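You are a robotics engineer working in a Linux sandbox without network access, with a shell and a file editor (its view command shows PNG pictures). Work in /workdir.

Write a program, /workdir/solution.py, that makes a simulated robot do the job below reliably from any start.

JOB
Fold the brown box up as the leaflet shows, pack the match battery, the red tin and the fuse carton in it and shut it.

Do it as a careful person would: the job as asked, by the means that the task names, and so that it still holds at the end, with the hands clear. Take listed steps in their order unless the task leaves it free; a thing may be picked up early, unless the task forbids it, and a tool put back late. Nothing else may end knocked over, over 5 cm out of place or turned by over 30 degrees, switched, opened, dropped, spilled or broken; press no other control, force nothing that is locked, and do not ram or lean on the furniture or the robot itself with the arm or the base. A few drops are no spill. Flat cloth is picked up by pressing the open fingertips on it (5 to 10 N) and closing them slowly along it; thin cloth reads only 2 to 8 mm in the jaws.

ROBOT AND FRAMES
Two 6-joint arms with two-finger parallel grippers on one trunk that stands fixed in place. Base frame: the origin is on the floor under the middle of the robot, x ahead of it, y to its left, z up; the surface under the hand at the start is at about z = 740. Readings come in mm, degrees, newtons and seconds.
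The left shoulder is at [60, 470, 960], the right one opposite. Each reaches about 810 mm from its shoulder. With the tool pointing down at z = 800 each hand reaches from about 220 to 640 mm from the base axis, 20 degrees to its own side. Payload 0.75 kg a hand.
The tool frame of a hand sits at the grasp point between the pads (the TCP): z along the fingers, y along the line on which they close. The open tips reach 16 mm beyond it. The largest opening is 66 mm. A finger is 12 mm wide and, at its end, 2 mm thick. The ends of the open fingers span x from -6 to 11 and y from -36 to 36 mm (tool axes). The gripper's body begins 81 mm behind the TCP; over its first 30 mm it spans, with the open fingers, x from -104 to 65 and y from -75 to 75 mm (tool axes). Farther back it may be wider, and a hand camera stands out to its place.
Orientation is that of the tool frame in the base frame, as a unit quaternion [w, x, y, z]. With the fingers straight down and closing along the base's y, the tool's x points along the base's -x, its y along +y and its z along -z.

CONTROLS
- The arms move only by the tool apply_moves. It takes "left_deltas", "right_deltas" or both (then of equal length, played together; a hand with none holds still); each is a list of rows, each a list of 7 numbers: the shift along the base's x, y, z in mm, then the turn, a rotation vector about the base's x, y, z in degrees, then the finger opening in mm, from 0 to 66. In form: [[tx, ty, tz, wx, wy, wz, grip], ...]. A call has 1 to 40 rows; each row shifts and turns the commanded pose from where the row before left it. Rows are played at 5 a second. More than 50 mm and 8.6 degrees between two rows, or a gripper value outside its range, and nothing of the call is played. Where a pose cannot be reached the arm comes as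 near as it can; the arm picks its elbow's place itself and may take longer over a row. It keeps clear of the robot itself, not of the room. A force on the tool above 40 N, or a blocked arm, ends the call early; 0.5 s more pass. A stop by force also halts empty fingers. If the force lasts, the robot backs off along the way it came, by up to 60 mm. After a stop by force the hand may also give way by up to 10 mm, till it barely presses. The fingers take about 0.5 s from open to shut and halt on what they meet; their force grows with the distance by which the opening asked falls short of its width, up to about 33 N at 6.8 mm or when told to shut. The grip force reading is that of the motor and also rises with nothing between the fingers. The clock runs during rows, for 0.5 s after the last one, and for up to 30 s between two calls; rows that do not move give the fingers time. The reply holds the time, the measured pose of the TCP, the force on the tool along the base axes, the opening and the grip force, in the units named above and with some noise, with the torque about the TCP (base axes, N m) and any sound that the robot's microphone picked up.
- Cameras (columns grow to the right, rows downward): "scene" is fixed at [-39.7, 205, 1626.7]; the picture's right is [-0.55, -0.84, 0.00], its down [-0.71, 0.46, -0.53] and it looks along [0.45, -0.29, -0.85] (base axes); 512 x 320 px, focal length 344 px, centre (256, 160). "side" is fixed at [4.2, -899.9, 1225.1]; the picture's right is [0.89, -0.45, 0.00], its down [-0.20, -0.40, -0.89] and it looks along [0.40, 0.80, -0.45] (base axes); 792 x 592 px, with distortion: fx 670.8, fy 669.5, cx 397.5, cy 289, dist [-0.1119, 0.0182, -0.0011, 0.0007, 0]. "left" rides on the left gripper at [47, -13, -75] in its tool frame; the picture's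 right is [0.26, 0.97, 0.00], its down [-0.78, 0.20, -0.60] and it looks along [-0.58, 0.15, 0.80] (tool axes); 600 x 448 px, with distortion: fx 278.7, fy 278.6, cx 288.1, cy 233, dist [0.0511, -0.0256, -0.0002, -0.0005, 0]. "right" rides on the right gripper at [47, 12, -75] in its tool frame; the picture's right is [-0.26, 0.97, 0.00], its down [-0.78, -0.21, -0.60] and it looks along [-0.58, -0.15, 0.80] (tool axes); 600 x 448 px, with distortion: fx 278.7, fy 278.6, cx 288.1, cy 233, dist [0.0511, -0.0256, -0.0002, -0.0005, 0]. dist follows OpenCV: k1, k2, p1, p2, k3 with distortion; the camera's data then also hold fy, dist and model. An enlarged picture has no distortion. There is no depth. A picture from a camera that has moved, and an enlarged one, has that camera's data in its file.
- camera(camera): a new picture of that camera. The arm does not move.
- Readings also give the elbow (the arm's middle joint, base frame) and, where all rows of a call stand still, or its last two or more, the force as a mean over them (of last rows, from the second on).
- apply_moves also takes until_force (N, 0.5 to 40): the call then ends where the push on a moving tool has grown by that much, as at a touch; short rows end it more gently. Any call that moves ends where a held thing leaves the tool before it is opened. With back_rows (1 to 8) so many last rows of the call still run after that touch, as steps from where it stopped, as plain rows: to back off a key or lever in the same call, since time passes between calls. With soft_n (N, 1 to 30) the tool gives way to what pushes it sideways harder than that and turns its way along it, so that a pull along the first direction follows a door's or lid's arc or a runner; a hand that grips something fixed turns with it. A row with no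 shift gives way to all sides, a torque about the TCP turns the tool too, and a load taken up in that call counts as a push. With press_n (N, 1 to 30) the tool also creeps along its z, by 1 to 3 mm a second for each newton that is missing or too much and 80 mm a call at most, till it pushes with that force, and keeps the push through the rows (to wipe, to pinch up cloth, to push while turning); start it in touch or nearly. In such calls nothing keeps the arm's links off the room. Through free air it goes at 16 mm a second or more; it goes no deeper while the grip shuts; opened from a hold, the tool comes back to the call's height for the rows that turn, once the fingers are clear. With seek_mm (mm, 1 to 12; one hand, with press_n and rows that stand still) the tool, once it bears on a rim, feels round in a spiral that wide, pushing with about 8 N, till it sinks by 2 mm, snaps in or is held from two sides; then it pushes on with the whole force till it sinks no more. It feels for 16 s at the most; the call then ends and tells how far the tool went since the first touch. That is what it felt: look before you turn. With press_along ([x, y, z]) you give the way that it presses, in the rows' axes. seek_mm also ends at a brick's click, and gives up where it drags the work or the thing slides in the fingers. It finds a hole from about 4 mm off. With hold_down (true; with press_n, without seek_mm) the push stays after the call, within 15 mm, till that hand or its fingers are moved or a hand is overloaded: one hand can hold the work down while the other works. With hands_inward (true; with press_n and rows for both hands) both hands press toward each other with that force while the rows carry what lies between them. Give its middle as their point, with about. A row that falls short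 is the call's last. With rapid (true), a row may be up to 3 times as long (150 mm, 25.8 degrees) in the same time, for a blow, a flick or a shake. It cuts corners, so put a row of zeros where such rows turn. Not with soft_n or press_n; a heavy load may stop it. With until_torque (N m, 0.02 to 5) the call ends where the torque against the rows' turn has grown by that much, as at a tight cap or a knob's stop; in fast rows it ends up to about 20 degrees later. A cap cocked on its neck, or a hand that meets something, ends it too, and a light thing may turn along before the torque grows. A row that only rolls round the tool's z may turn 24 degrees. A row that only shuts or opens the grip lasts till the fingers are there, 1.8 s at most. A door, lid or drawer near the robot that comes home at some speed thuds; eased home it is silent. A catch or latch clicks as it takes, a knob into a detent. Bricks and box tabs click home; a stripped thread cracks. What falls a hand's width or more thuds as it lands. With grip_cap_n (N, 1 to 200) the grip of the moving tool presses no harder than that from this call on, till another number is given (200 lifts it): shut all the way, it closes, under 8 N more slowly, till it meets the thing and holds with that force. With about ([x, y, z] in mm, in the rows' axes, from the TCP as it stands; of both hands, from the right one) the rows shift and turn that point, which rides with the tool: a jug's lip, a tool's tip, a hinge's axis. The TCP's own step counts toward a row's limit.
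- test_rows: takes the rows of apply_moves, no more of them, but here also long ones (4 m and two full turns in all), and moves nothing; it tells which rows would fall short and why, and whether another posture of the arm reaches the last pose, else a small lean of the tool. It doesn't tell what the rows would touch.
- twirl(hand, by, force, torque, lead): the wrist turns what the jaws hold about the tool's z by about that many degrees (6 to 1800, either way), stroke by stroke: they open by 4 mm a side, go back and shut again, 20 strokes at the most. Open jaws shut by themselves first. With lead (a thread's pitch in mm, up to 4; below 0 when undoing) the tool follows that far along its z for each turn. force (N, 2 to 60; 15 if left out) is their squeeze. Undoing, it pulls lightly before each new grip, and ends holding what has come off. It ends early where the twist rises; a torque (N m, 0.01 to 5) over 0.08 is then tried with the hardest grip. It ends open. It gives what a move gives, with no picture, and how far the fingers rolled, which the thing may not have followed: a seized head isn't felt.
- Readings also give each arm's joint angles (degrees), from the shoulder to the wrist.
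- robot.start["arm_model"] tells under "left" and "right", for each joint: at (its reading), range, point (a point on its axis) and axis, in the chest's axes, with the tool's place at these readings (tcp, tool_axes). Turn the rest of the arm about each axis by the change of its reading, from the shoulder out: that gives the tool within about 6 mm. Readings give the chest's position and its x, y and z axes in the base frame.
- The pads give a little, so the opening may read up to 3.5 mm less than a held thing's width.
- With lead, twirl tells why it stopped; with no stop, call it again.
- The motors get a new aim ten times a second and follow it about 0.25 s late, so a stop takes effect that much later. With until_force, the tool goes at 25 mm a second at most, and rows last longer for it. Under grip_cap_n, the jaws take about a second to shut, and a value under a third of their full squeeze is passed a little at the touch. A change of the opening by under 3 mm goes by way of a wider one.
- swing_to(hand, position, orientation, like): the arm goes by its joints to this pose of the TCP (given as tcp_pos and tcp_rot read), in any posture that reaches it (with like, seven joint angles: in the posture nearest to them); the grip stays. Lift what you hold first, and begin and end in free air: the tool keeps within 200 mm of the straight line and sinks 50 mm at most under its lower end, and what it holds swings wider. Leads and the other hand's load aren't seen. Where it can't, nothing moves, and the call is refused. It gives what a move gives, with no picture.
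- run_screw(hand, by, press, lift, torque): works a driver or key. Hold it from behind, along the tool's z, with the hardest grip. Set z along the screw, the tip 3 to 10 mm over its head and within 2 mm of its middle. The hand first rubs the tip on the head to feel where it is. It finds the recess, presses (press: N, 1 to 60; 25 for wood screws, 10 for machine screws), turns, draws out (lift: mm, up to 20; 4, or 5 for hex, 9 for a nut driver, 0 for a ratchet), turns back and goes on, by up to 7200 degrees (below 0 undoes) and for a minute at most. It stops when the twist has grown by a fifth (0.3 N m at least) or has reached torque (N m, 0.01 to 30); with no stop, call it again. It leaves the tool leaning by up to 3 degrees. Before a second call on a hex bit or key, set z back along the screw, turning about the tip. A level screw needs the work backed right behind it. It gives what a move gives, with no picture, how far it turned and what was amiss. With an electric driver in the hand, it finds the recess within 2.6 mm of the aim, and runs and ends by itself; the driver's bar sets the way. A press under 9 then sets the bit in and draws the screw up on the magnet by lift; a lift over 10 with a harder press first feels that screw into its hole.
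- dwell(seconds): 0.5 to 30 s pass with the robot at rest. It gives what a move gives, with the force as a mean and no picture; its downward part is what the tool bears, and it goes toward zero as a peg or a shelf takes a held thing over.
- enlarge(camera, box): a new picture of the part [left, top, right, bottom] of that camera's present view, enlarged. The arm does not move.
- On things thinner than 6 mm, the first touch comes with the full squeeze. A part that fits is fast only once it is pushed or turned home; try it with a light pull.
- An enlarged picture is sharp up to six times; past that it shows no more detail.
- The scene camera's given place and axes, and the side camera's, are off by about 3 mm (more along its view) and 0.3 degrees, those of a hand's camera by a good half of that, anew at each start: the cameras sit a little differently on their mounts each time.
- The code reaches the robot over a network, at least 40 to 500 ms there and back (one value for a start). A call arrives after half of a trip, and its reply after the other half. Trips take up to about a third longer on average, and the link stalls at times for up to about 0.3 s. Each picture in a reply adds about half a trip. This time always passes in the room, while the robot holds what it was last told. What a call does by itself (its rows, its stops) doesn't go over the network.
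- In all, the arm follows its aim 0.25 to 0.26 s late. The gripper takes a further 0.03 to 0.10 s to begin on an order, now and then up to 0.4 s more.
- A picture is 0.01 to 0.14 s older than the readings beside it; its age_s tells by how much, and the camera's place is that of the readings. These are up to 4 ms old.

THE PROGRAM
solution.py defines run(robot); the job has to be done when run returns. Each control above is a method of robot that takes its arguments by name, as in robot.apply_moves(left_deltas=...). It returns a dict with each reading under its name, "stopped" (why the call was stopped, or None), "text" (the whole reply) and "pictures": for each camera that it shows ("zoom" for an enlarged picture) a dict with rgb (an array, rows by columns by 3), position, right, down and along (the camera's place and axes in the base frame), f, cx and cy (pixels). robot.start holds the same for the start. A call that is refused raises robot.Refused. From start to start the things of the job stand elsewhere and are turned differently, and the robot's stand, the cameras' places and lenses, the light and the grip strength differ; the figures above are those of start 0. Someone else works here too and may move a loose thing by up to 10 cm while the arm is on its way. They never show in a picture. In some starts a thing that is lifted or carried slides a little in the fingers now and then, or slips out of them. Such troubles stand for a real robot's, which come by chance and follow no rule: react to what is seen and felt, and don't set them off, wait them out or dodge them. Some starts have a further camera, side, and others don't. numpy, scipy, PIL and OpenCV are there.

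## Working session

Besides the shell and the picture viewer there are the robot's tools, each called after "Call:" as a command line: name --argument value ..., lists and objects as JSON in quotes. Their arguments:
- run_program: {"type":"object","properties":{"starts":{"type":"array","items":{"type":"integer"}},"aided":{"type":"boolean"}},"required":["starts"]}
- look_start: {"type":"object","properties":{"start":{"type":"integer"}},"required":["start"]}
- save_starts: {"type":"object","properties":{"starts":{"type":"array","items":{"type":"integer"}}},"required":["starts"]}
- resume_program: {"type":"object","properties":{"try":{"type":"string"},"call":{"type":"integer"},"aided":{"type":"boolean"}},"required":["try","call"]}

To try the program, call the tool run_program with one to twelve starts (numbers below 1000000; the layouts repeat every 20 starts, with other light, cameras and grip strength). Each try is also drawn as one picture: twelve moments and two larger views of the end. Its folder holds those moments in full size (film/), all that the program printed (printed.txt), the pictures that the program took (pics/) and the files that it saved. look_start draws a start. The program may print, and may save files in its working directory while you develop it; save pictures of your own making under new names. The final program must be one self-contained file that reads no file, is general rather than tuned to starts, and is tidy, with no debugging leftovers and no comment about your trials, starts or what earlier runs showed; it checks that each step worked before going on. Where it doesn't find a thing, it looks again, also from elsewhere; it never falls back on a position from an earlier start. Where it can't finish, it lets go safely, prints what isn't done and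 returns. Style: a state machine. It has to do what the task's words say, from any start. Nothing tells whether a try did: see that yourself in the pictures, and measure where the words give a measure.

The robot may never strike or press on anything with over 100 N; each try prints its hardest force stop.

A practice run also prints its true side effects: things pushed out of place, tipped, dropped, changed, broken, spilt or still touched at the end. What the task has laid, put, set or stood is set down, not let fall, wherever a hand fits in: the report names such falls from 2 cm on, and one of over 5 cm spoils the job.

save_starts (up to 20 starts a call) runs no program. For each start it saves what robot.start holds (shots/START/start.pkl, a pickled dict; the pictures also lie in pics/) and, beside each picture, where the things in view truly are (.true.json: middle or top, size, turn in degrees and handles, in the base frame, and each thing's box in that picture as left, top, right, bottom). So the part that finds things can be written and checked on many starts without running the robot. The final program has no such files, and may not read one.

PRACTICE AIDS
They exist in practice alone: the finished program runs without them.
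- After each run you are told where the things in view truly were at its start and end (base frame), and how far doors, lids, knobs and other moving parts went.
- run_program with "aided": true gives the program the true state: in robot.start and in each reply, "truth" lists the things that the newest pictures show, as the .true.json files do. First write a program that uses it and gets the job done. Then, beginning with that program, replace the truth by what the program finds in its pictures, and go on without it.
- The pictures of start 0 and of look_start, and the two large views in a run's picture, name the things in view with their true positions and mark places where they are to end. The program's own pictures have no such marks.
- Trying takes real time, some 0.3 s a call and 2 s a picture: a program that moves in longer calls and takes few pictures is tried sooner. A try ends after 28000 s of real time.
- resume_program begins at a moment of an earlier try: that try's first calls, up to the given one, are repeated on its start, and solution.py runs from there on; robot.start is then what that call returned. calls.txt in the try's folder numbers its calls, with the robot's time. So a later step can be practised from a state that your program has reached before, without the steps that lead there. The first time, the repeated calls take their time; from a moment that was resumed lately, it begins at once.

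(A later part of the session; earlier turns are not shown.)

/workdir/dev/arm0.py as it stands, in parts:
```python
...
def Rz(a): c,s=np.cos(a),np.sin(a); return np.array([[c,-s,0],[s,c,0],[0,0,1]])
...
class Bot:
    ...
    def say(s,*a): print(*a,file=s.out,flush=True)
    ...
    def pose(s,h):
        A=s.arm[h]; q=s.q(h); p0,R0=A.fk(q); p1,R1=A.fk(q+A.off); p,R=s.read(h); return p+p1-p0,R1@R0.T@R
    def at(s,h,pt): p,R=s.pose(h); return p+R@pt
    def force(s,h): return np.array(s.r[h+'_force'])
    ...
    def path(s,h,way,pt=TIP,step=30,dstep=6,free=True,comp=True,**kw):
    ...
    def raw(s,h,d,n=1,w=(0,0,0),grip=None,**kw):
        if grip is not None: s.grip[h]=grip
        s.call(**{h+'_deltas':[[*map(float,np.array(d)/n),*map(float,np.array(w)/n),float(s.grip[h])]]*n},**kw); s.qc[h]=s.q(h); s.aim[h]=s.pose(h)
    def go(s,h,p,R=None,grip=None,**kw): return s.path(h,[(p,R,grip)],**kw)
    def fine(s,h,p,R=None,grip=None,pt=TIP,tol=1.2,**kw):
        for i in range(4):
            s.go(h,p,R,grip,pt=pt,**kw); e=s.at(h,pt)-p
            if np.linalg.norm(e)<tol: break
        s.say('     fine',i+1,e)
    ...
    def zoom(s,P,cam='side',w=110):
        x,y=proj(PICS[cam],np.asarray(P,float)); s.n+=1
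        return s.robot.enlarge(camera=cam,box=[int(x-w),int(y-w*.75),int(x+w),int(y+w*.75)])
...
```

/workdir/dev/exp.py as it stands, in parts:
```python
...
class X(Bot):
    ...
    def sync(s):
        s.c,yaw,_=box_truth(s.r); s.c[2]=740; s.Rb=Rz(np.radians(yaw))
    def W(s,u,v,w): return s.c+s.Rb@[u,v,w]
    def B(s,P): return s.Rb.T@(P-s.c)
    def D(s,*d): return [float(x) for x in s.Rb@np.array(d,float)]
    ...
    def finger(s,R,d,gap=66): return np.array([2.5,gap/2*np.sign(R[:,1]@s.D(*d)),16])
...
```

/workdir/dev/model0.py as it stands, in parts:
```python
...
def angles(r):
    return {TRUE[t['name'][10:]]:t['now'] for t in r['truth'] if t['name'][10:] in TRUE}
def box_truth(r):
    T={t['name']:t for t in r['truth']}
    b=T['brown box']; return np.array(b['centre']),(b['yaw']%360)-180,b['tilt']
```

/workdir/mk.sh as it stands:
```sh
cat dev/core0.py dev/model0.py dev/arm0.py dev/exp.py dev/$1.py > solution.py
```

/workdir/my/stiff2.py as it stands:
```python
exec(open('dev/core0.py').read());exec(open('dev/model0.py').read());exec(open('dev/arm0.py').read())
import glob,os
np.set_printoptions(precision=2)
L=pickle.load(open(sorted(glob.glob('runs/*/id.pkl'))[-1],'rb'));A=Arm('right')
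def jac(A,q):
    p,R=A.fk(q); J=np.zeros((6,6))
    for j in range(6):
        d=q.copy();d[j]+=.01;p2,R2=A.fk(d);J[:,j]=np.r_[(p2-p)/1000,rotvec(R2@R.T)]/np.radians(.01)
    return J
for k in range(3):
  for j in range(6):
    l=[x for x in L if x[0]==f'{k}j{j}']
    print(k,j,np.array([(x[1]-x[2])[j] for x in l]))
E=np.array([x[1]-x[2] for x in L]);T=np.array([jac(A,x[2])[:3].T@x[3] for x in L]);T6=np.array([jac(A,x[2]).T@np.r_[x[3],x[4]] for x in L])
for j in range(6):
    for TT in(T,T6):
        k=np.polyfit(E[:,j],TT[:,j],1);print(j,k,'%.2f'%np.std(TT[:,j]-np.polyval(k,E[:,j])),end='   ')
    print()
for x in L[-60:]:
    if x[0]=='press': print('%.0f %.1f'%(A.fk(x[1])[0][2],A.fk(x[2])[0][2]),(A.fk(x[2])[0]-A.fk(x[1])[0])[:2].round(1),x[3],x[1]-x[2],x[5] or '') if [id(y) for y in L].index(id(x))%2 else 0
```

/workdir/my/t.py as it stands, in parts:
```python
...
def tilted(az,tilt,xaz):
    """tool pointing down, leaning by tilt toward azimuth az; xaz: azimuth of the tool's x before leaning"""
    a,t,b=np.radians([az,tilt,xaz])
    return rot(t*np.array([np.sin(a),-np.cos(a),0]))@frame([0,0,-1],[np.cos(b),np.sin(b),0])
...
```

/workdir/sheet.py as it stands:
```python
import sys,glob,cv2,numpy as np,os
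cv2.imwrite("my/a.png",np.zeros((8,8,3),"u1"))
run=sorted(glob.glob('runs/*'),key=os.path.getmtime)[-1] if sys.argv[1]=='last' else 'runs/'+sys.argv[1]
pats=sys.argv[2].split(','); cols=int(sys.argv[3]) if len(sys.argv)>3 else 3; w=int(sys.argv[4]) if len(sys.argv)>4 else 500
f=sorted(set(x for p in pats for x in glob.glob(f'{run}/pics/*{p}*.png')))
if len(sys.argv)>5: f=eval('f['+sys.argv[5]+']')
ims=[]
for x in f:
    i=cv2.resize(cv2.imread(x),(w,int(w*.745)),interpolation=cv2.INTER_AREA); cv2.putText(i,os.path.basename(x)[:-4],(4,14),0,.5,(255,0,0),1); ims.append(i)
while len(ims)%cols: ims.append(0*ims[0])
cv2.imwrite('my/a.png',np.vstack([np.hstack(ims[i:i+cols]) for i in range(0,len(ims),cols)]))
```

```bash
cd /workdir && cat $(ls -dt runs/*|head -1)/dbg.txt; python3 sheet.py last zoom 3 500
```

```text
     fine 2 [-0.5 -0.2 -0.8]
7 L hold [ 2.2 -4.4  4. ] F [-5.6 10.5 19.4] gap 66.1 0.1  | [318. -10. 741.] -6.0 0
     fine 4 [ 0.9 -0.3 -0.9]
12 down [161.1   2.2   1.9] F [-7.5 -7.3  2.9] gap 30.0 0.0  | [318. -11. 741.] -6.0 0
13 seat [152.4  -2.1  -1.3] F [10.8  7.7 -2.5] gap 30.5 0.7  | [318. -11. 741.] -6.0 0
14 push [146.1 -11.3  -1. ] F [16.   7.7 -1.8] gap 31.4 4.0  | [314. -15. 741.] -8.0 0
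16 lift [142.  -17.6  -0.9] F [18.6  6.2 -3.8] gap 31.9 5.6  | [310. -17. 741.] -9.0 0
17 lift [138.9 -22.2   0.7] F [20.4  6.  -5.9] gap 31.7 5.5 side+:1.9 | [307. -19. 741.] -10.0 0
18 lift [136.7 -24.8   4.7] F [19.8  4.6 -5.4] gap 31.8 6.3 side+:6.4 | [305. -20. 741.] -10.0 0
19 lift [134.5 -27.5   8.7] F [21.   4.5 -5.1] gap 32.0 6.4 side+:11.0 | [303. -22. 741.] -11.0 0
   >> right hand out of reach, approached as far as the arm can: row 4 (row 4: the arm would meet the robot's body; short by 1.0 mm and 0.0 degrees)
20 lift [132.8 -27.9  13.4] F [20.6  4.9 -6.7] gap 31.9 6.4 side+:16.2 | [303. -22. 741.] -11.0 0
   >> right hand out of reach, approached as far as the arm can: row 1 (row 1: the arm would meet the robot's body; short by 1.0 mm and 0.0 degrees)
21 lift [132.7 -28.3  13.9] F [21.8  4.6 -4.8] gap 31.9 7.3 side+:16.9 | [303. -22. 741.] -11.0 0
   >> right hand out of reach, approached as far as the arm can: row 1 (row 1: the arm would meet the robot's body; short by 1.0 mm and 0.0 degrees)
22 lift [132.6 -28.3  13.9] F [21.8  3.4 -4.9] gap 32.4 7.2 side+:16.9 | [303. -22. 741.] -11.0 0
   >> right hand out of reach, approached as far as the arm can: row 1 (row 1: the arm would meet the robot's body; short by 1.0 mm and 0.0 degrees)
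23 lift [132.5 -28.3  14.4] F [21.1  2.7 -4.4] gap 32.3 6.2 side+:17.4 | [302. -22. 741.] -11.0 0
   >> right hand out of reach, approached as far as the arm can: row 1 (row 1: the arm would meet the robot's body; short by 1.0 mm and 0.0 degrees)
24 lift [132.3 -28.2  14.6] F [20.3  2.8 -4.7] gap 32.3 7.5 side+:17.6 | [302. -22. 741.] -11.0 0
   >> right hand out of reach, approached as far as the arm can: row 1 (row 1: the arm would meet the robot's body; short by 1.0 mm and 0.0 degrees)
25 lift [131.8 -28.4  16.4] F [22.   3.4 -3.7] gap 32.3 6.8 side+:19.8 | [302. -22. 741.] -11.0 0
   >> right hand out of reach, approached as far as the arm can: row 1 (row 1: the arm would meet the robot's body; short by 1.0 mm and 0.0 degrees)
26 lift [131.7 -28.3  16.5] F [18.7  0.7 -2.5] gap 32.3 7.3 side+:19.9 | [302. -22. 741.] -11.0 0
   >> right hand out of reach, approached as far as the arm can: row 1 (row 1: the arm would meet the robot's body; short by 1.0 mm and 0.0 degrees)
27 lift [131.7 -28.3  16.6] F [18.3  0.9 -2.3] gap 32.3 6.6 side+:20.1 | [302. -22. 741.] -11.0 0
29 off [97.9  3.2 35.4] F [-6.8 -6.9  2.2] gap 30.0 0.1 side+:5.0 | [302. -22. 741.] -11.0 0
```

View /workdir/my/a.png

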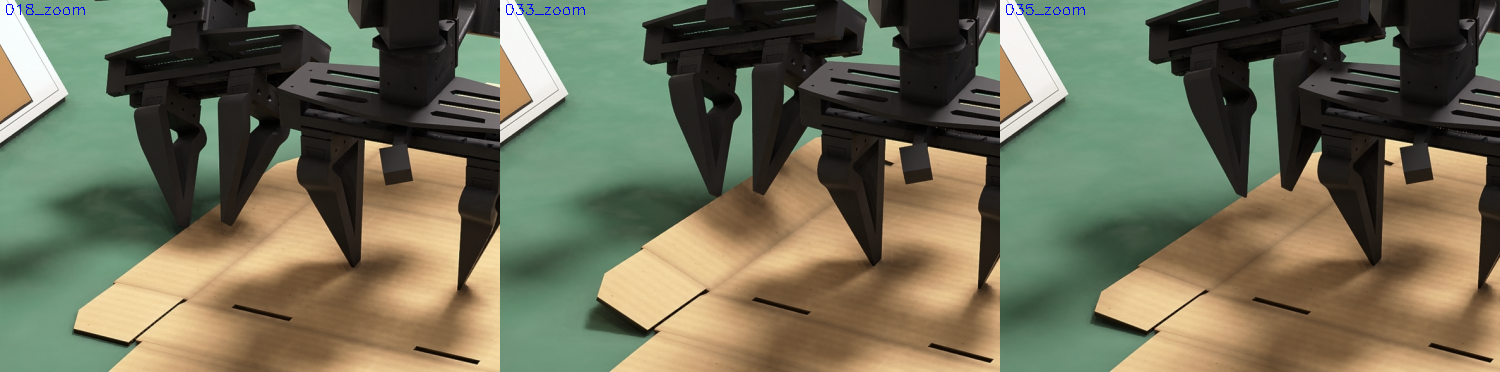

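```bash
cd /workdir && cat runs/011_start15/dbg.txt; cat runs/010_start15/dbg.txt | head -40; cat my/stiff3.py | head -50
```

```text
     fine 3 [0.5 0.2 0.3]
6 down [ 96.2 -39.9   4.9] F [-2.  -2.1  4.4] gap 65.6 0.0  | [316.  -6. 741.] -6.0 0
      outer [161.4 -40.   -1.7] dz 6.62 T [-0.13, 0.07, -0.04]
7 seat [ 91.5 -42.2   3.9] F [10.3 10.7  1.4] gap 66.2 0.0  | [316.  -6. 741.] -6.0 0
      outer [157.4 -42.6  -2. ] dz 5.93 T [-0.09, -0.07, 0.05]
8 press [ 93.6 -38.6   0.8] F [-4.7 -8.8 27.6] gap 64.2 0.1  | [316.  -6. 741.] -6.0 0
      outer [157.6 -42.1  -2.2] dz 2.99 T [-0.44, -0.42, -0.47]
9 level [ 93.9 -38.5   0.8] F [ 1.2 -3.4 22.5] gap 66.0 0.0  | [316.  -5. 741.] -6.0 0
      outer [159.8 -39.2  -1. ] dz 1.84 T [-0.22, 0.98, 0.16]
10 close [ 93.5 -38.7   0.8] F [-1.5 -5.1 21.7] gap 57.4 15.1  | [319.  -3. 741.] -6.0 0
      outer [150.9 -38.9  -0.5] dz 1.36 T [-0.26, 0.78, 0.19]
12 roll [ 93.5 -38.8   0.9] F [-6.9 -9.6 25.6] gap 34.9 0.2 side+:0.6 | [326.   2. 741.] -5.0 0
      outer [128.3 -39.1   2.8] dz -1.84 T [0.05, 0.34, 0.04]
13 roll [ 93.5 -38.1   0.8] F [-4.1 -2.8 24.9] gap 9.1 1.6 side+:0.6 front:1.0 | [333.   4. 741.] -4.0 0
      outer [102.6 -38.3   1.9] dz -1.12 T [-0.21, 0.33, 0.01]
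16 open [ 92.4 -38.6   1.2] F [ 8.1  6.2 23.2] gap 64.6 0.0 side+:0.6 front:0.8 | [327.   2. 741.] -4.0 0
      outer [156.1 -43.   10.8] dz -9.56 T [-0.04, 0.82, -0.06]
17 up [ 80.5 -46.4  23.3] F [ 2.4  3.  -4.1] gap 66.1 0.1 side+:0.6 | [315.  -6. 741.] -4.0 0
      outer [146.4 -48.5  29. ] dz -5.65 T [0.15, -0.14, 0.02]
     fine 2 [ 0.8 -0.1 -0.5]
5 press [ 92.3 -37.    3.1] F [-12.4 -15.7  27.1] gap 63.7 0.0  | [316.  -6. 741.] -6.0 0
5 outer [158.  -40.   -2.4] F [-12.4 -15.7  27.1] gap 63.7 0.0  | [316.  -6. 741.] -6.0 0
6 close [112.6 -37.7   0.6] F [-2.4 -6.2 18.5] gap 37.9 11.2  | [320.  -7. 741.] -6.0 0
      outer [150.4 -38.6  -2. ]
8 roll [112.3 -39.    0.6] F [-0.3 -2.5 26.3] gap 29.0 2.4 bear+:0.9 | [323.  -3. 741.] -5.0 0
      outer [141.3 -39.4   0.8]
9 roll [112.8 -38.5   0.8] F [-5.7 -4.9 22.8] gap 0.2 9.3 bear+:1.0 | [330.   2. 741.] -5.0 0
      outer [113.  -38.5   0.8]
12 open [112.6 -38.4   0.8] F [ 2.8 -0.3 21.6] gap 65.0 0.0 bear+:1.0 fear+:0.6 | [316.   1. 741.] -6.0 0
      outer [177.2 -40.5   7. ]
13 up [103.1 -42.   27.5] F [ 3.7  4.3 -4.1] gap 66.1 0.0 bear+:1.0 fear+:0.6 | [303.  -4. 741.] -7.0 0
      outer [169.1 -41.   30.4]
exec(open('my/stiff2.py').read().split('for k in range(3)')[0])
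idx=[i for i,x in enumerate(L) if x[0] in('rand','to') and i>0]
rows=[];ys=[]
def tau(q):
    p,R,e,w=A.chain(q); ms=[(.8,(A.sh+e)/2,1),(.75,(e+w)/2,2),(.9,p-R[:,2]*125-R[:,0]*10,5)]
    a=np.radians(q);R1=Rz(a[0]);R3=R1@Ry(a[1]+a[2]);ax=[[0,0,1],R1[:,1],R1[:,1],R3[:,2],(R3@Rz(a[3]))[:,1],R[:,2]];pt=[A.sh,A.sh,e,w,w,w]
    return np.array([sum(m*9.81*np.dot(np.cross((c-pt[j])/1000,[0,0,-1]),ax[j]) for m,c,k in ms if j<=k) for j in range(6)])
for i in idx:
    x=L[i]; p,R=A.fk(x[1]); p0,R0=A.fk(L[i-1][1])
    qb=A.ik(p+unit(p0-p)*8,rot(rotvec(R0@R.T)*8/np.linalg.norm(p0-p))@R,x[1]); d=x[1]-qb
    J=jac(A,x[2]); Ji=np.linalg.inv(J)*np.r_[[.001]*3,[np.pi/180]*3]*180/np.pi
    RR=np.eye(6);RR[3:,3:]=R
    M=np.hstack([Ji@RR,np.diag(np.tanh(d/.15)),np.diag(tau(x[2]))[:,1:5],np.eye(6)])
    rows.append(M);ys.append(x[1]-x[2])
Mx=np.vstack(rows);y=np.concatenate(ys)
for name,cols in(('cart+b',range(12)),('cart+b+g',range(16)),('b+g+const',range(6,22)),('all',range(22))):
    cols=list(cols);s=np.linalg.lstsq(np.vstack([Mx[:,cols],.02*np.eye(len(cols))]),np.r_[y,np.zeros(len(cols))],rcond=None)[0];r=(y-Mx[:,cols]@s).reshape(-1,6);print(name,s,'rms',r.std(0))
    if name=='cart+b+g': print(r[::5])
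```

```bash
cd /workdir && cat > dev/e7.py <<'EOF'
def run(robot):
    b=X(robot,15); W=b.W; DN=[0,0,-1]
    b.go('left',[300,400,1000],tilted(0,0,180)); b.sync()
    R=b.Rb@tilted(180,4,90); FI=b.finger(R,(-1,0,0)); FO=b.finger(R,(1,0,0))
    def tips():
        g=b.r['right_finger_gap']; return b.B(b.at('right',b.finger(R,(-1,0,0),g))),b.B(b.at('right',b.finger(R,(1,0,0),g)))
    def rep(t):
        b.sync(); i,o=tips(); a=angles(b.r)
        b.say(b.n,t,'in %.1f %.1f %.2f'%tuple(i),'out %.1f %.1f %.2f'%tuple(o),'dz %.2f'%(i[2]-o[2]),'F',b.Rb.T@b.force('right'),'Tv %.2f'%(b.Rb.T@b.r['right_torque'])[1],'g',b.r['right_finger_gap'],b.r['right_gripper_force'],' '.join(f'{k}:{v}' for k,v in a.items() if abs(v)>.5),b.c[:2]); return i[2]-o[2]
    def roll(a,n=2,f=25,**kw):
        g=b.r['right_finger_gap']; ab=b.pose('right')[1]@b.finger(R,(-1,0,0),g)
        b.raw('right',[0,0,0],n,w=b.D(0,-a,0),about=[float(x) for x in ab],press_n=f,press_along=DN,**kw)
    for mode in('soft','step'):
        b.go('right',W(158,-40,40),R,66,pt=FO); b.fine('right',W(158,-40,6),pt=FO)
        b.go('right',W(158,-40,-1.5),pt=FO); rep('down')
        b.go('right',W(149,-40,-1.5),pt=FO); rep('seat')
        if mode=='soft':
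            b.raw('right',[0,0,0],10,press_n=26,press_along=DN,soft_n=1); rep('soft')
            b.raw('right',[0,0,0],10,press_n=26,press_along=DN,soft_n=1); rep('soft')
        else:
            roll(0,8); rep('press'); z0=tips()[1][2]
            for i in range(12):
                roll(.4); rep('level')
                if tips()[1][2]>z0+.35: break
        b.raw('right',[0,0,0],6,grip=0,grip_cap_n=11,press_n=26,press_along=DN); 
        rep('close'); b.zoom(W(130,-40,20),w=50)
        for i in range(14):
            roll(1.5 if i<3 else 4,3,26); rep('roll')
            if i in(2,6): b.zoom(W(130,-40,20),w=50)
            if b.r['right_finger_gap']<40: break
        b.zoom(W(130,-40,20),w=60)
        b.raw('right',[0,0,0],5,grip=66,grip_cap_n=200); rep('open')
        b.raw('right',[0,0,70],4); rep('up')
        if angles(b.r)['side+']>10: break
EOF
sh mk.sh e7
```

```text
(no output)
```

Call:
run_program --starts '[15]' --aided true

```text
start 15: the program ran to its end; ended at 46 s after 31 calls; force stops 0; side effects: none; picture: runs/015_start15/film.png
truly, at the start (base frame, mm): brown box middle [316.0, -6.0, 741.0], turned 174.0 degrees; match battery middle [346.0, 224.0, 749.0], turned -81.0 degrees; brown box inside top [316.0, -8.0, 743.0], turned 174.0 degrees; red tin middle [516.0, 372.0, 751.0], turned 127.0 degrees; fuse carton middle [517.0, 255.0, 750.0], turned 170.0 degrees; brown box right side middle [189.0, 7.0, 741.0], turned to 0.0 degrees (shut 90.0, open 0.0); brown box front wall middle [327.0, 106.0, 741.0], turned to -0.0 degrees (shut 90.0, open 0.0); brown box back wall middle [304.0, -118.0, 741.0], turned to -0.0 degrees (shut 90.0, open 0.0); brown box wall top middle [330.0, 134.0, 741.0], turned to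 -0.0 degrees (shut 90.0, open 0.0); brown box right front ear middle [201.0, 119.0, 741.0], turned to -0.0 degrees (shut 90.0, open 0.0); brown box right back ear middle [178.0, -104.0, 741.0], turned to 0.0 degrees (shut 90.0, open 0.0); brown box left side middle [442.0, -19.0, 741.0], turned to 0.0 degrees (shut 90.0, open 0.0); brown box inner wall middle [333.0, 163.0, 741.0], turned to -0.0 degrees (shut 90.0, open 0.0); brown box left front ear middle [453.0, 93.0, 741.0], turned to -0.0 degrees (shut 90.0, open 0.0); brown box left back ear middle [431.0, -130.0, 741.0], turned to 0.0 degrees (shut 90.0, open 0.0); brown box lid middle [294.0, -224.0, 741.0], turned to 0.0 degrees (shut 90.0, open 0.0)
truly, at the end (base frame, mm): brown box middle [305.0, -12.0, 741.0], turned 173.0 degrees; match battery middle [346.0, 224.0, 749.0], turned -81.0 degrees; brown box inside top [305.0, -14.0, 743.0], turned 173.0 degrees; red tin middle [516.0, 372.0, 751.0], turned 127.0 degrees; fuse carton middle [517.0, 255.0, 750.0], turned 170.0 degrees; brown box left side middle [431.0, -27.0, 747.0], turned to 13.1 degrees (shut 90.0, open 0.0); brown box left back ear middle [418.0, -138.0, 747.0], turned to 0.1 degrees (shut 90.0, open 0.0); brown box back wall middle [292.0, -124.0, 742.0], turned to 0.0 degrees (shut 90.0, open 0.0); brown box left front ear middle [444.0, 85.0, 747.0], turned to -0.0 degrees (shut 90.0, open 0.0); brown box left lid wing middle [395.0, -247.0, 742.0], turned to 0.1 degrees (shut 90.0, open 0.0); brown box front wall middle [319.0, 99.0, 742.0], turned to 0.1 degrees (shut 90.0, open 0.0); brown box lid middle [279.0, -230.0, 742.0], turned to -0.0 degrees (shut 90.0, open 0.0); brown box wall top middle [322.0, 128.0, 742.0],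 turned to -0.0 degrees (shut 90.0, open 0.0); brown box inner wall middle [325.0, 156.0, 742.0], turned to -0.0 degrees (shut 90.0, open 0.0); brown box right side middle [179.0, 3.0, 741.0], turned to 0.0 degrees (shut 90.0, open 0.0); brown box right back ear middle [166.0, -108.0, 742.0], turned to 0.1 degrees (shut 90.0, open 0.0)
truly, parts that move: brown box right side turns from 90 (shut) to 0 (open) degrees: 0 at the start, 0 to 0 on the way, 0 at the end; brown box front wall turns from 90 (shut) to 0 (open) degrees: -0 at the start, -0 to 0.3 on the way, 0.1 at the end; brown box back wall turns from 90 (shut) to 0 (open) degrees: -0 at the start, -0 to 0.2 on the way, 0 at the end; brown box wall top turns from 90 (shut) to 0 (open) degrees: -0 at the start, -0 to -0 on the way, -0 at the end; brown box right front ear turns from 90 (shut) to 0 (open) degrees: -0 at the start, -0 to -0 on the way, -0 at the end; brown box right back ear turns from 90 (shut) to 0 (open) degrees: 0 at the start, 0 to 0.1 on the way, 0.1 at the end; brown box left side turns from 90 (shut) to 0 (open) degrees: 0 at the start, 0 to 31.4 on the way, 13.1 at the end; brown box inner wall turns from 90 (shut) to 0 (open) degrees: -0 at the start, -0 to -0 on the way, -0 at the end
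```

```bash
cd /workdir && cat $(ls -dt runs/*|head -1)/dbg.txt; python3 sheet.py last zoom 4 400
```

```text
     fine 4 [ 0.4  1.9 -0.1]
7 down in 92.0 -38.2 2.84 out 157.8 -38.5 -1.86 dz 4.71 F [0.8 1.7 3. ] Tv 0.04 g 66.0 0.0  [316.  -6.]
8 seat in 86.3 -42.0 2.41 out 152.2 -42.1 -1.83 dz 4.24 F [ 9.4 10.8 -1.4] Tv -0.11 g 66.1 0.0  [316.  -6.]
9 soft in 88.6 -37.7 0.85 out 154.7 -39.9 -1.02 dz 1.87 F [-4.5 -8.  20.8] Tv 0.59 g 66.1 0.2  [316.  -6.]
10 soft in 88.6 -37.6 0.85 out 154.5 -39.8 -2.13 dz 2.98 F [ 3.2  2.9 29. ] Tv 0.27 g 66.0 0.0  [316.  -6.]
11 close in 88.8 -37.7 0.74 out 150.9 -39.7 -1.81 dz 2.56 F [ 1.7 -0.1 26.8] Tv 1.07 g 62.2 9.5  [317.  -6.]
13 roll in 88.8 -37.6 0.73 out 151.0 -39.7 -0.86 dz 1.59 F [ 4.   2.4 30.4] Tv 1.22 g 62.2 9.1 side+:1.4 [317.  -6.]
14 roll in 88.7 -37.6 0.82 out 150.9 -39.6 0.99 dz -0.16 F [ 4.2  4.5 29.1] Tv 1.20 g 62.2 9.0 side+:3.5 [317.  -6.]
15 roll in 89.1 -37.3 0.67 out 151.0 -39.3 2.68 dz -2.01 F [ 3.4  4.1 28.3] Tv 1.26 g 62.0 9.1 side+:5.4 [317.  -6.]
17 roll in 88.8 -37.1 0.95 out 150.4 -39.2 7.49 dz -6.54 F [ 1.3  1.3 30.2] Tv 1.27 g 62.0 9.0 side+:10.8 [317.  -6.]
18 roll in 89.3 -37.3 1.12 out 149.4 -39.1 11.59 dz -10.47 F [ 1.3  2.1 29. ] Tv 1.34 g 61.1 10.1 side+:15.6 [317.  -6.]
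19 roll in 88.7 -37.2 1.04 out 147.9 -39.2 16.10 dz -15.06 F [ 1.3  1.4 28.7] Tv 1.24 g 61.1 9.6 side+:21.1 [317.  -6.]
20 roll in 89.2 -36.9 1.36 out 146.4 -38.8 20.34 dz -18.98 F [-0.7  0.8 29.5] Tv 1.20 g 60.3 9.2 side+:25.9 [317.  -6.]
22 roll in 88.9 -36.8 1.22 out 144.5 -38.7 23.94 dz -22.72 F [-0.6  0.6 29.1] Tv 1.06 g 60.1 9.0 side+:30.8 [317.  -6.]
   >> right hand out of reach, approached as far as the arm can: row 1 (row 1: joint 6 at its end (1 is at the shoulder); short by 0.0 mm and 0.0 degrees)
23 roll in 89.0 -36.7 1.27 out 144.5 -38.6 24.08 dz -22.80 F [-2.8 -0.5 27. ] Tv 1.02 g 60.1 9.1 side+:31.1 [317.  -6.]
   >> right hand out of reach, approached as far as the arm can: row 1 (row 1: joint 6 at its end (1 is at the shoulder); short by 1.0 mm and 1.0 degrees)
24 roll in 89.0 -36.7 1.35 out 144.4 -38.5 24.44 dz -23.08 F [-2.5 -3.5 25.3] Tv 0.86 g 60.0 9.2 side+:31.4 [317.  -6.]
   >> right hand out of reach, approached as far as the arm can: row 1 (row 1: joint 6 at its end (1 is at the shoulder); short by 1.0 mm and 1.0 degrees)
25 roll in 89.1 -37.7 1.36 out 144.5 -39.5 24.44 dz -23.08 F [-4.4 -5.6 26.3] Tv 0.88 g 60.0 8.9 side+:31.4 [317.  -5.]
   >> right hand out of reach, approached as far as the arm can: row 1 (row 1: joint 6 at its end (1 is at the shoulder); short by 1.0 mm and 1.0 degrees)
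26 roll in 91.7 -37.7 1.61 out 144.8 -39.6 24.26 dz -22.65 F [-2.6 -4.2 21.6] Tv 0.68 g 57.7 8.7 side+:30.9 [317.  -5.]
   >> right hand out of reach, approached as far as the arm can: row 1 (row 1: joint 6 at its end (1 is at the shoulder); short by 1.0 mm and 1.0 degrees)
27 roll in 94.4 -37.7 1.76 out 145.0 -39.5 23.52 dz -21.76 F [-3.4 -3.2 21.9] Tv 0.60 g 55.1 8.1 side+:29.9 [317.  -5.]
   >> right hand out of reach, approached as far as the arm can: row 1 (row 1: joint 6 at its end (1 is at the shoulder); short by 1.0 mm and 1.0 degrees)
28 roll in 101.5 -37.9 1.62 out 146.1 -39.5 21.11 dz -19.49 F [ 1.1  1.6 18.2] Tv 0.44 g 48.7 9.0 side+:26.8 [317.  -5.]
30 open in 101.0 -38.2 1.72 out 159.6 -41.3 27.72 dz -26.01 F [ 2.9  1.  19.6] Tv 0.40 g 64.2 0.1 side+:13.1 [316.  -5.]
31 up in 92.3 -44.7 30.79 out 153.5 -45.0 54.56 dz -23.78 F [ 0.9  0.9 -4.3] Tv -0.04 g 65.7 0.0 side+:13.1 [305. -12.]
```

View /workdir/my/a.png

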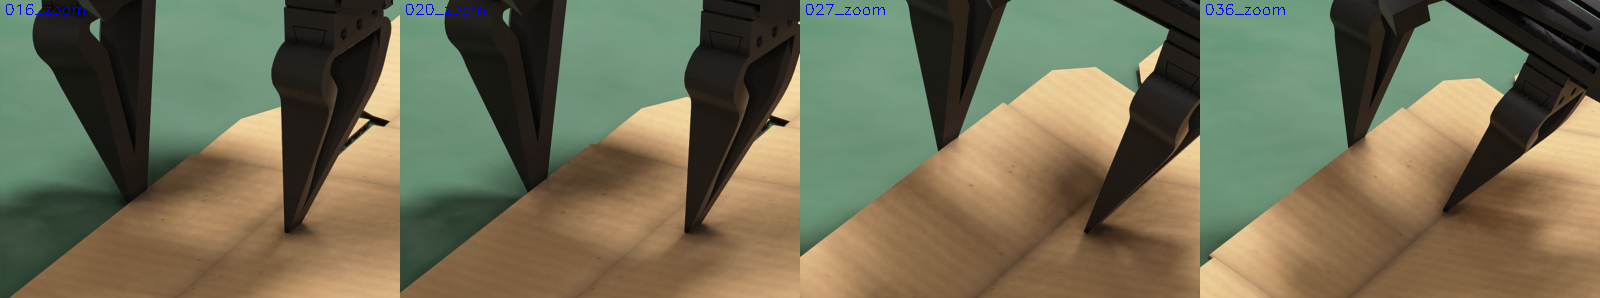

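```bash
cd /workdir && cat > dev/e8.py <<'EOF'
def run(robot):
    b=X(robot,15); W=b.W; DN=[0,0,-1]
    b.go('left',[300,400,1000],tilted(0,0,180)); b.sync()
    def RR(t): return b.Rb@tilted(0,t,-90)
    R=RR(-3)
    def tips():
        g=b.r['right_finger_gap']; return b.B(b.at('right',b.finger(R,(-1,0,0),g))),b.B(b.at('right',b.finger(R,(1,0,0),g)))
    FI=b.finger(R,(-1,0,0)); FO=b.finger(R,(1,0,0))
    def rep(t):
        b.sync(); i,o=tips(); a=angles(b.r); z=b.Rb.T@b.pose('right')[1][:,2]
        b.say(b.n,t,'in %.1f %.1f %.2f'%tuple(i),'out %.1f %.1f %.2f'%tuple(o),'phi %.1f'%np.degrees(np.arctan2(z[0],-z[2])),'F',b.Rb.T@b.force('right'),'Tv %.2f'%(b.Rb.T@b.r['right_torque'])[1],'g',b.r['right_finger_gap'],b.r['right_gripper_force'],' '.join(f'{k}:{v}' for k,v in a.items() if abs(v)>.5),b.c[:2],box_truth(b.r)[2]); return i[2]-o[2]
    def roll(a,n=2,f=25,**kw):
        g=b.r['right_finger_gap']; ab=b.pose('right')[1]@b.finger(R,(-1,0,0),g)
        b.raw('right',[0,0,0],n,w=b.D(0,-a,0),about=[float(x) for x in ab],press_n=f,press_along=DN,**kw)
    b.go('right',W(158,-40,60),R,66,pt=FO); b.fine('right',W(156,-40,6),pt=FO)
    b.go('right',W(156,-40,-1.5),pt=FO); rep('down')
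    b.raw('right',[0,0,0],20,press_n=26,press_along=DN,soft_n=1); rep('soft')
    b.raw('right',[0,0,0],6,grip=0,grip_cap_n=11,press_n=26,press_along=DN); rep('close')
    roll(4,4,26); rep('roll')
    for i in range(4):
        roll(11,5,26); rep('roll')
        if b.r['right_finger_gap']<40: return
    b.zoom(W(110,-40,40),w=80)
    b.raw('right',[0,0,0],5,grip=66,grip_cap_n=200); rep('open')
    b.raw('right',b.D(0,0,12),2); rep('up'); b.path('right',[(W(115,-40,70),RR(20))]); rep('up')
    def on(t,s): t=np.radians(t); return W(101.5+s*np.cos(t),-40,1.5+s*np.sin(t))
    th=angles(b.r)['side+']
    b.go('right',on(th,38)+[0,0,50],RR(-15),56); b.fine('right',on(th,38)+[0,0,-10]); rep('straddle'); b.zoom(W(110,-40,40),w=80)
    b.path('right',[(on(60,24),None,28),(on(75,14),None,0),(on(75,14),None,0),(on(75,14),None,0)]); rep('pinch'); b.zoom(W(110,-40,40),w=80)
    th=75
    for top in(95,110,125,140):
        b.path('right',[(on(t,11),RR(t-90),0) for t in np.linspace(th,top,8)]); rep('bend')
        if top==125: b.zoom(W(110,-40,40),w=80)
        b.path('right',[(on(t,11),RR(t-90),0) for t in np.linspace(top,top-25,4)]); rep('back')
        b.path('right',[(on(top-25,16),None,40)]*3); rep('rest'); 
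        b.r=robot.dwell(seconds=5); rep('rest5')
        th=top-25; b.path('right',[(on(th,11),None,0)]*3)
    b.path('right',[(on(th,16),None,30)]*3); b.go('right',on(th,90)); rep('end')
    b.r=robot.dwell(seconds=30); rep('rest30')
EOF
sh mk.sh e8
```

```text
(no output)
```

Call:
run_program --starts '[15]' --aided true

```text
start 15: the program crashed; ended at 34 s after 18 calls; force stops 1, the hardest at 46 N; side effects: none; picture: runs/016_start15/film.png
truly, at the start (base frame, mm): brown box middle [316.0, -6.0, 741.0], turned 174.0 degrees; match battery middle [346.0, 224.0, 749.0], turned -81.0 degrees; brown box inside top [316.0, -8.0, 743.0], turned 174.0 degrees; red tin middle [516.0, 372.0, 751.0], turned 127.0 degrees; fuse carton middle [517.0, 255.0, 750.0], turned 170.0 degrees; brown box right side middle [189.0, 7.0, 741.0], turned to 0.0 degrees (shut 90.0, open 0.0); brown box front wall middle [327.0, 106.0, 741.0], turned to -0.0 degrees (shut 90.0, open 0.0); brown box back wall middle [304.0, -118.0, 741.0], turned to -0.0 degrees (shut 90.0, open 0.0); brown box wall top middle [330.0, 134.0, 741.0], turned to -0.0 degrees (shut 90.0, open 0.0); brown box right front ear middle [201.0, 119.0, 741.0], turned to -0.0 degrees (shut 90.0, open 0.0); brown box right back ear middle [178.0, -104.0, 741.0], turned to 0.0 degrees (shut 90.0, open 0.0); brown box left side middle [442.0, -19.0, 741.0], turned to 0.0 degrees (shut 90.0, open 0.0); brown box inner wall middle [333.0, 163.0, 741.0], turned to -0.0 degrees (shut 90.0, open 0.0); brown box left front ear middle [453.0, 93.0, 741.0], turned to -0.0 degrees (shut 90.0, open 0.0); brown box left back ear middle [431.0, -130.0, 741.0], turned to 0.0 degrees (shut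 90.0, open 0.0); brown box lid middle [294.0, -224.0, 741.0], turned to 0.0 degrees (shut 90.0, open 0.0)
truly, at the end (base frame, mm): brown box middle [318.0, -6.0, 741.0], turned 174.0 degrees; match battery middle [346.0, 224.0, 749.0], turned -81.0 degrees; brown box inside top [318.0, -8.0, 743.0], turned 174.0 degrees; red tin middle [516.0, 372.0, 751.0], turned 127.0 degrees; fuse carton middle [517.0, 255.0, 750.0], turned 170.0 degrees; brown box left side middle [443.0, -20.0, 750.0], turned to 20.0 degrees (shut 90.0, open 0.0); brown box left back ear middle [431.0, -131.0, 750.0], turned to 0.2 degrees (shut 90.0, open 0.0); brown box back wall middle [306.0, -118.0, 741.0], turned to 0.0 degrees (shut 90.0, open 0.0); brown box left front ear middle [454.0, 92.0, 750.0], turned to -0.0 degrees (shut 90.0, open 0.0); brown box front wall middle [330.0, 105.0, 742.0], turned to 0.1 degrees (shut 90.0, open 0.0); brown box left lid wing middle [411.0, -240.0, 742.0], turned to 0.0 degrees (shut 90.0, open 0.0); brown box wall top middle [333.0, 134.0, 742.0], turned to -0.0 degrees (shut 90.0, open 0.0); brown box lid middle [295.0, -224.0, 741.0], turned to -0.0 degrees (shut 90.0, open 0.0); brown box inner wall middle [336.0, 162.0, 742.0], turned to -0.0 degrees (shut 90.0, open 0.0); brown box right side middle [191.0, 7.0, 741.0], turned to -0.0 degrees (shut 90.0, open 0.0); brown box right back ear middle [180.0, -104.0, 742.0], turned to 0.1 degrees (shut 90.0, open 0.0)
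truly, parts that move: brown box right side turns from 90 (shut) to 0 (open) degrees: 0 at the start, 0 to 0 on the way, -0 at the end; brown box front wall turns from 90 (shut) to 0 (open) degrees: -0 at the start, -0 to 0.1 on the way, 0.1 at the end; brown box back wall turns from 90 (shut) to 0 (open) degrees: -0 at the start, -0 to 0.2 on the way, 0 at the end; brown box wall top turns from 90 (shut) to 0 (open) degrees: -0 at the start, -0 to -0 on the way, -0 at the end; brown box right front ear turns from 90 (shut) to 0 (open) degrees: -0 at the start, -0 to -0 on the way, -0 at the end; brown box right back ear turns from 90 (shut) to 0 (open) degrees: 0 at the start, 0 to 0.1 on the way, 0.1 at the end; brown box left side turns from 90 (shut) to 0 (open) degrees: 0 at the start, 0 to 49.1 on the way, 20 at the end; brown box inner wall turns from 90 (shut) to 0 (open) degrees: -0 at the start, -0 to -0 on the way, -0 at the end
Traceback (most recent call last):
  File "solution.py", line 195, in run
    b.go('right',on(th,38)+[0,0,50],RR(-15),56); b.fine('right',on(th,38)+[0,0,-10]); rep('straddle'); b.zoom(W(110,-40,40),w=80)
    ~~~~^^^^^^^^^^^^^^^^^^^^^^^^^^^^^^^^^^^^^^^
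  File "solution.py", line 137, in go
    def go(s,h,p,R=None,grip=None,**kw): return s.path(h,[(p,R,grip)],**kw)
                                                ~~~~~~^^^^^^^^^^^^^^^^^^^^^
  File "solution.py", line 122, in path
    rows=s.rows(h,way,np.asarray(pt,float),step,dstep,free,comp)
  File "solution.py", line 113, in rows
    assert qn is not None,('reach',h,pi)
           ^^^^^^^^^^^^^^
AssertionError: ('reach', 'right', array([454.7, -58.1, 820. ]))
```

```bash
cd /workdir && cat $(ls -dt runs/*|head -1)/dbg.txt; python3 sheet.py last zoom 4 400
```

```text
     fine 4 [2.4 0.3 2.5]
7 down in 90.3 -39.1 1.72 out 156.4 -39.4 -1.52 phi -2.8 F [0.6 1.5 1.8] Tv 0.12 g 66.1 0.1  [316.  -6.] 0
8 soft in 92.0 -38.0 0.69 out 156.7 -39.0 -2.12 phi -2.5 F [ 3.4  4.2 31.6] Tv 0.70 g 64.8 0.1  [316.  -6.] 0
9 close in 91.1 -38.2 0.82 out 150.7 -39.1 -2.03 phi -2.7 F [-6.2 -8.  27.1] Tv 0.19 g 59.6 8.8  [319.  -6.] 0
10 roll in 91.4 -37.8 0.72 out 150.7 -38.8 1.65 phi 0.9 F [ 3.4  3.9 29.2] Tv 1.22 g 59.3 9.2 side+:4.3 [319.  -6.] 0
11 roll in 91.3 -37.9 1.06 out 148.3 -38.6 13.58 phi 12.4 F [ 0.3  0.2 32.2] Tv 1.35 g 58.3 9.3 side+:18.0 [319.  -6.] 0
12 roll in 91.4 -37.7 1.35 out 144.0 -38.5 24.02 phi 23.3 F [-2.2 -0.5 28.8] Tv 1.05 g 57.3 8.5 side+:31.0 [319.  -6.] 0
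13 roll in 97.0 -37.8 2.52 out 138.5 -38.5 31.76 phi 35.2 F [ 2.3  3.3 18.4] Tv 0.27 g 50.8 6.6 side+:40.6 [319.  -6.] 0
14 roll in 101.2 -37.6 2.14 out 134.0 -38.5 36.61 phi 46.4 F [-2.5 -5.6 30.3] Tv 0.62 g 47.6 9.9 side+:49.0 [318.  -6.] 0
   >> stops so far: 1, the hardest at 46 N | stopped in row 1 (right hand): the force on the tool passed its limit at 46 N (the readings are from after the stop); the commanded pose is now the measured one
16 open in 101.5 -38.3 2.67 out 138.4 -38.8 42.33 phi 47.0 F [-1.3 -1.5  0. ] Tv -0.04 g 54.2 0.0 side+:20.0 [319.  -6.] 0
   >> stops so far: 1, the hardest at 46 N
17 up in 100.5 -39.9 2.67 out 145.7 -40.1 50.88 phi 46.8 F [ 2.9  6.5 -4.7] Tv -0.01 g 66.1 0.0 side+:20.0 [318.  -6.] 0
   >> stops so far: 1, the hardest at 46 N
18 up in 83.4 -38.2 64.48 out 145.5 -38.9 87.37 phi 20.2 F [-0.1 -0.6 -3.9] Tv -0.04 g 66.2 0.1 side+:20.0 [318.  -6.] 0
```

View /workdir/my/a.png

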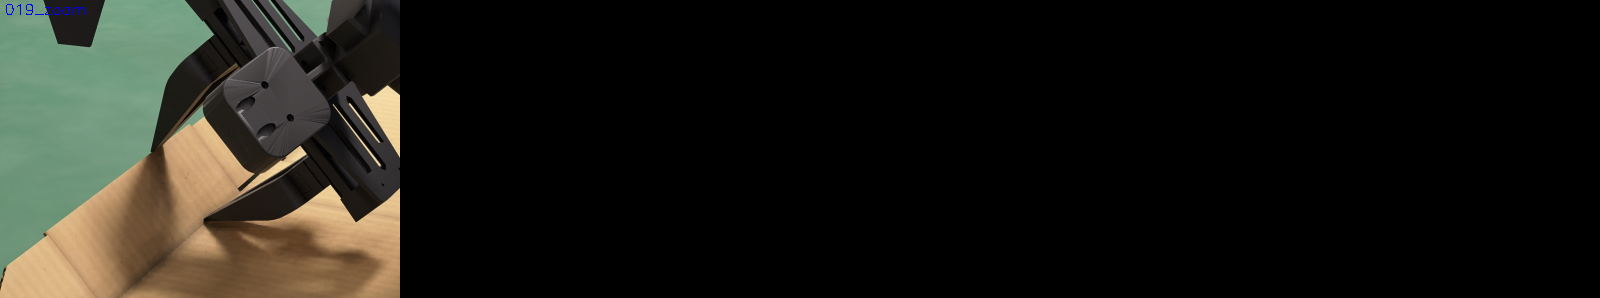

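```bash
cd /workdir && cat >> dev/exp.py <<'EOF'
def drag(b,h,to,yaw,at=(0,0)):
    b.sync(); R=b.Rb@tilted(0,0,180); b.go(h,b.W(*at,60),R,66); b.fine(h,b.W(*at,8))
    b.raw(h,[0,0,0],6,press_n=10,press_along=[0,0,-1]); b.sync()
    y0=box_truth(b.r)[1]; d=np.r_[to,740]+Rz(np.radians(yaw))@[*at,0]-b.W(*at,0)
    b.raw(h,d,int(np.linalg.norm(d)/12+abs(yaw-y0)/3)+2,w=(0,0,yaw-y0),press_n=10,press_along=[0,0,-1]); b.raw(h,[0,0,50],3); b.sync(); b.rep('dragged',h)
EOF
cat > dev/e8.py <<'EOF'
def run(robot):
    b=X(robot,15); W=b.W; DN=[0,0,-1]
    b.go('left',[300,400,1000],tilted(0,0,180)); drag(b,'right',(330,-170),-6,(20,0))
    def RR(t): return b.Rb@tilted(0,t,-90)
    R=RR(-3); V=0
    def tips():
        g=b.r['right_finger_gap']; return b.B(b.at('right',b.finger(R,(-1,0,0),g))),b.B(b.at('right',b.finger(R,(1,0,0),g)))
    FI=b.finger(R,(-1,0,0)); FO=b.finger(R,(1,0,0))
    def rep(t):
        b.sync(); i,o=tips(); a=angles(b.r); z=b.Rb.T@b.pose('right')[1][:,2]
        b.say(b.n,b.r['clock'],t,'in %.1f %.1f %.2f'%tuple(i),'out %.1f %.1f %.2f'%tuple(o),'phi %.1f'%np.degrees(np.arctan2(z[0],-z[2])),'F',b.Rb.T@b.force('right'),'Tv %.2f'%(b.Rb.T@b.r['right_torque'])[1],'g',b.r['right_finger_gap'],b.r['right_gripper_force'],' '.join(f'{k}:{v}' for k,v in a.items() if abs(v)>.5),b.c[:2],box_truth(b.r)[2]); return i[2]-o[2]
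    def roll(a,n=2,f=25,**kw):
        g=b.r['right_finger_gap']; ab=b.pose('right')[1]@b.finger(R,(-1,0,0),g)
        b.raw('right',[0,0,0],n,w=b.D(0,-a,0),about=[float(x) for x in ab],press_n=f,press_along=DN,**kw)
    b.go('right',W(158,V,60),R,66,pt=FO); b.fine('right',W(156,V,6),pt=FO)
    b.go('right',W(156,V,-1.5),pt=FO); rep('down')
    b.raw('right',[0,0,0],20,press_n=26,press_along=DN,soft_n=1); rep('soft')
    b.raw('right',[0,0,0],6,grip=0,grip_cap_n=11,press_n=26,press_along=DN); rep('close')
    roll(4,4,26); rep('roll')
    for i in range(4):
        roll(11,5,26); rep('roll')
        if b.r['right_finger_gap']<35: return
    b.raw('right',[0,0,0],40,press_n=20,press_along=DN); rep('held')
    b.raw('right',b.D(10,0,12),3,grip=66,grip_cap_n=200); rep('open')
    b.raw('right',b.D(0,0,12),2); b.path('right',[(W(115,V,70),RR(20))]); rep('up')
    def on(t,s): t=np.radians(t); return W(101.5+s*np.cos(t),V,1.5+s*np.sin(t))
    for top,hold in((70,0),(90,0),(90,20),(110,0),(130,0),(145,0),(145,20)):
        th=angles(b.r)['side+']; p=min(0,th-50)
        b.go('right',on(th,38)+[0,0,40],RR(p),50); b.fine('right',on(th,32)+[0,0,0]); rep('straddle')
        b.path('right',[(on(70+p,24),None,28),(on(90+p,16),None,0),(on(90+p,14),None,0),(on(90+p,14),None,0)]); rep('pinch')
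        b.path('right',[(on(t,11),RR(t-90),0) for t in np.linspace(90+p,top,8)]); rep('bend')
        if hold: b.r=robot.dwell(seconds=hold); rep('held')
        else: b.zoom(W(110,V,40),w=80)
        b.path('right',[(on(top,20),None,10),(on((top+90)/2,25),RR((top-90)/2),25),(W(118,V,30),RR(0),50),(W(125,V,40),RR(0),66),(W(125,V,70),RR(0),66)]); rep('rest')
        b.r=robot.dwell(seconds=5); rep('rest5')
EOF
sh mk.sh e8
```

```text
(no output)
```

Call:
run_program --starts '[15]' --aided true

```text
start 15: the program ran to its end; ended at 38 s after 19 calls; force stops 0; side effects: spares box left side is still touched; picture: runs/017_start15/film.png
truly, at the start (base frame, mm): brown box middle [316.0, -6.0, 741.0], turned 174.0 degrees; match battery middle [346.0, 224.0, 749.0], turned -81.0 degrees; brown box inside top [316.0, -8.0, 743.0], turned 174.0 degrees; red tin middle [516.0, 372.0, 751.0], turned 127.0 degrees; fuse carton middle [517.0, 255.0, 750.0], turned 170.0 degrees; brown box right side middle [189.0, 7.0, 741.0], turned to 0.0 degrees (shut 90.0, open 0.0); brown box front wall middle [327.0, 106.0, 741.0], turned to -0.0 degrees (shut 90.0, open 0.0); brown box back wall middle [304.0, -118.0, 741.0], turned to -0.0 degrees (shut 90.0, open 0.0); brown box wall top middle [330.0, 134.0, 741.0], turned to -0.0 degrees (shut 90.0, open 0.0); brown box right front ear middle [201.0, 119.0, 741.0], turned to -0.0 degrees (shut 90.0, open 0.0); brown box right back ear middle [178.0, -104.0, 741.0], turned to 0.0 degrees (shut 90.0, open 0.0); brown box left side middle [442.0, -19.0, 741.0], turned to 0.0 degrees (shut 90.0, open 0.0); brown box inner wall middle [333.0, 163.0, 741.0], turned to -0.0 degrees (shut 90.0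, open 0.0); brown box left front ear middle [453.0, 93.0, 741.0], turned to -0.0 degrees (shut 90.0, open 0.0); brown box left back ear middle [431.0, -130.0, 741.0], turned to 0.0 degrees (shut 90.0, open 0.0); brown box lid middle [294.0, -224.0, 741.0], turned to 0.0 degrees (shut 90.0, open 0.0)
truly, at the end (base frame, mm): brown box middle [342.0, -154.0, 742.0], turned 174.0 degrees; match battery middle [346.0, 224.0, 749.0], turned -81.0 degrees; brown box inside top [342.0, -155.0, 743.0], turned 174.0 degrees; red tin middle [516.0, 372.0, 751.0], turned 127.0 degrees; fuse carton middle [517.0, 255.0, 750.0], turned 170.0 degrees; brown box left side middle [469.0, -167.0, 741.0], turned to 0.1 degrees (shut 90.0, open 0.0); brown box left front ear middle [480.0, -55.0, 742.0], turned to 0.1 degrees (shut 90.0, open 0.0); brown box left back ear middle [457.0, -278.0, 742.0], turned to 0.5 degrees (shut 90.0, open 0.0); brown box front wall middle [354.0, -42.0, 742.0], turned to 0.0 degrees (shut 90.0, open 0.0); brown box back wall middle [331.0, -265.0, 742.0], turned to 0.1 degrees (shut 90.0, open 0.0); brown box wall top middle [357.0, -13.0, 742.0], turned to 0.0 degrees (shut 90.0, open 0.0); brown box inner wall middle [360.0, 15.0, 742.0], turned to 0.0 degrees (shut 90.0, open 0.0); brown box left lid wing middle [435.0, -387.0, 742.0], turned to 0.1 degrees (shut 90.0, open 0.0); brown box right side middle [216.0, -140.0, 742.0], turned to 0.4 degrees (shut 90.0, open 0.0); brown box lid middle [320.0, -372.0, 742.0], turned to -0.1 degrees (shut 90.0, open 0.0); brown box right front ear middle [228.0, -28.0, 742.0], turned to 0.2 degrees (shut 90.0, open 0.0)
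truly, parts that move: brown box right side turns from 90 (shut) to 0 (open) degrees: 0 at the start, 0 to 0.4 on the way, 0.4 at the end; brown box front wall turns from 90 (shut) to 0 (open) degrees: -0 at the start, -0 to 0.2 on the way, 0 at the end; brown box back wall turns from 90 (shut) to 0 (open) degrees: -0 at the start, -0 to 0.2 on the way, 0.1 at the end; brown box wall top turns from 90 (shut) to 0 (open) degrees: -0 at the start, -0 to -0 on the way, 0 at the end; brown box right front ear turns from 90 (shut) to 0 (open) degrees: -0 at the start, -0 to 0.2 on the way, 0.2 at the end; brown box right back ear turns from 90 (shut) to 0 (open) degrees: 0 at the start, 0 to 0.1 on the way, 0.1 at the end; brown box left side turns from 90 (shut) to 0 (open) degrees: 0 at the start, 0 to 13.8 on the way, 0.1 at the end; brown box inner wall turns from 90 (shut) to 0 (open) degrees: -0 at the start, -0 to -0 on the way, 0 at the end
```

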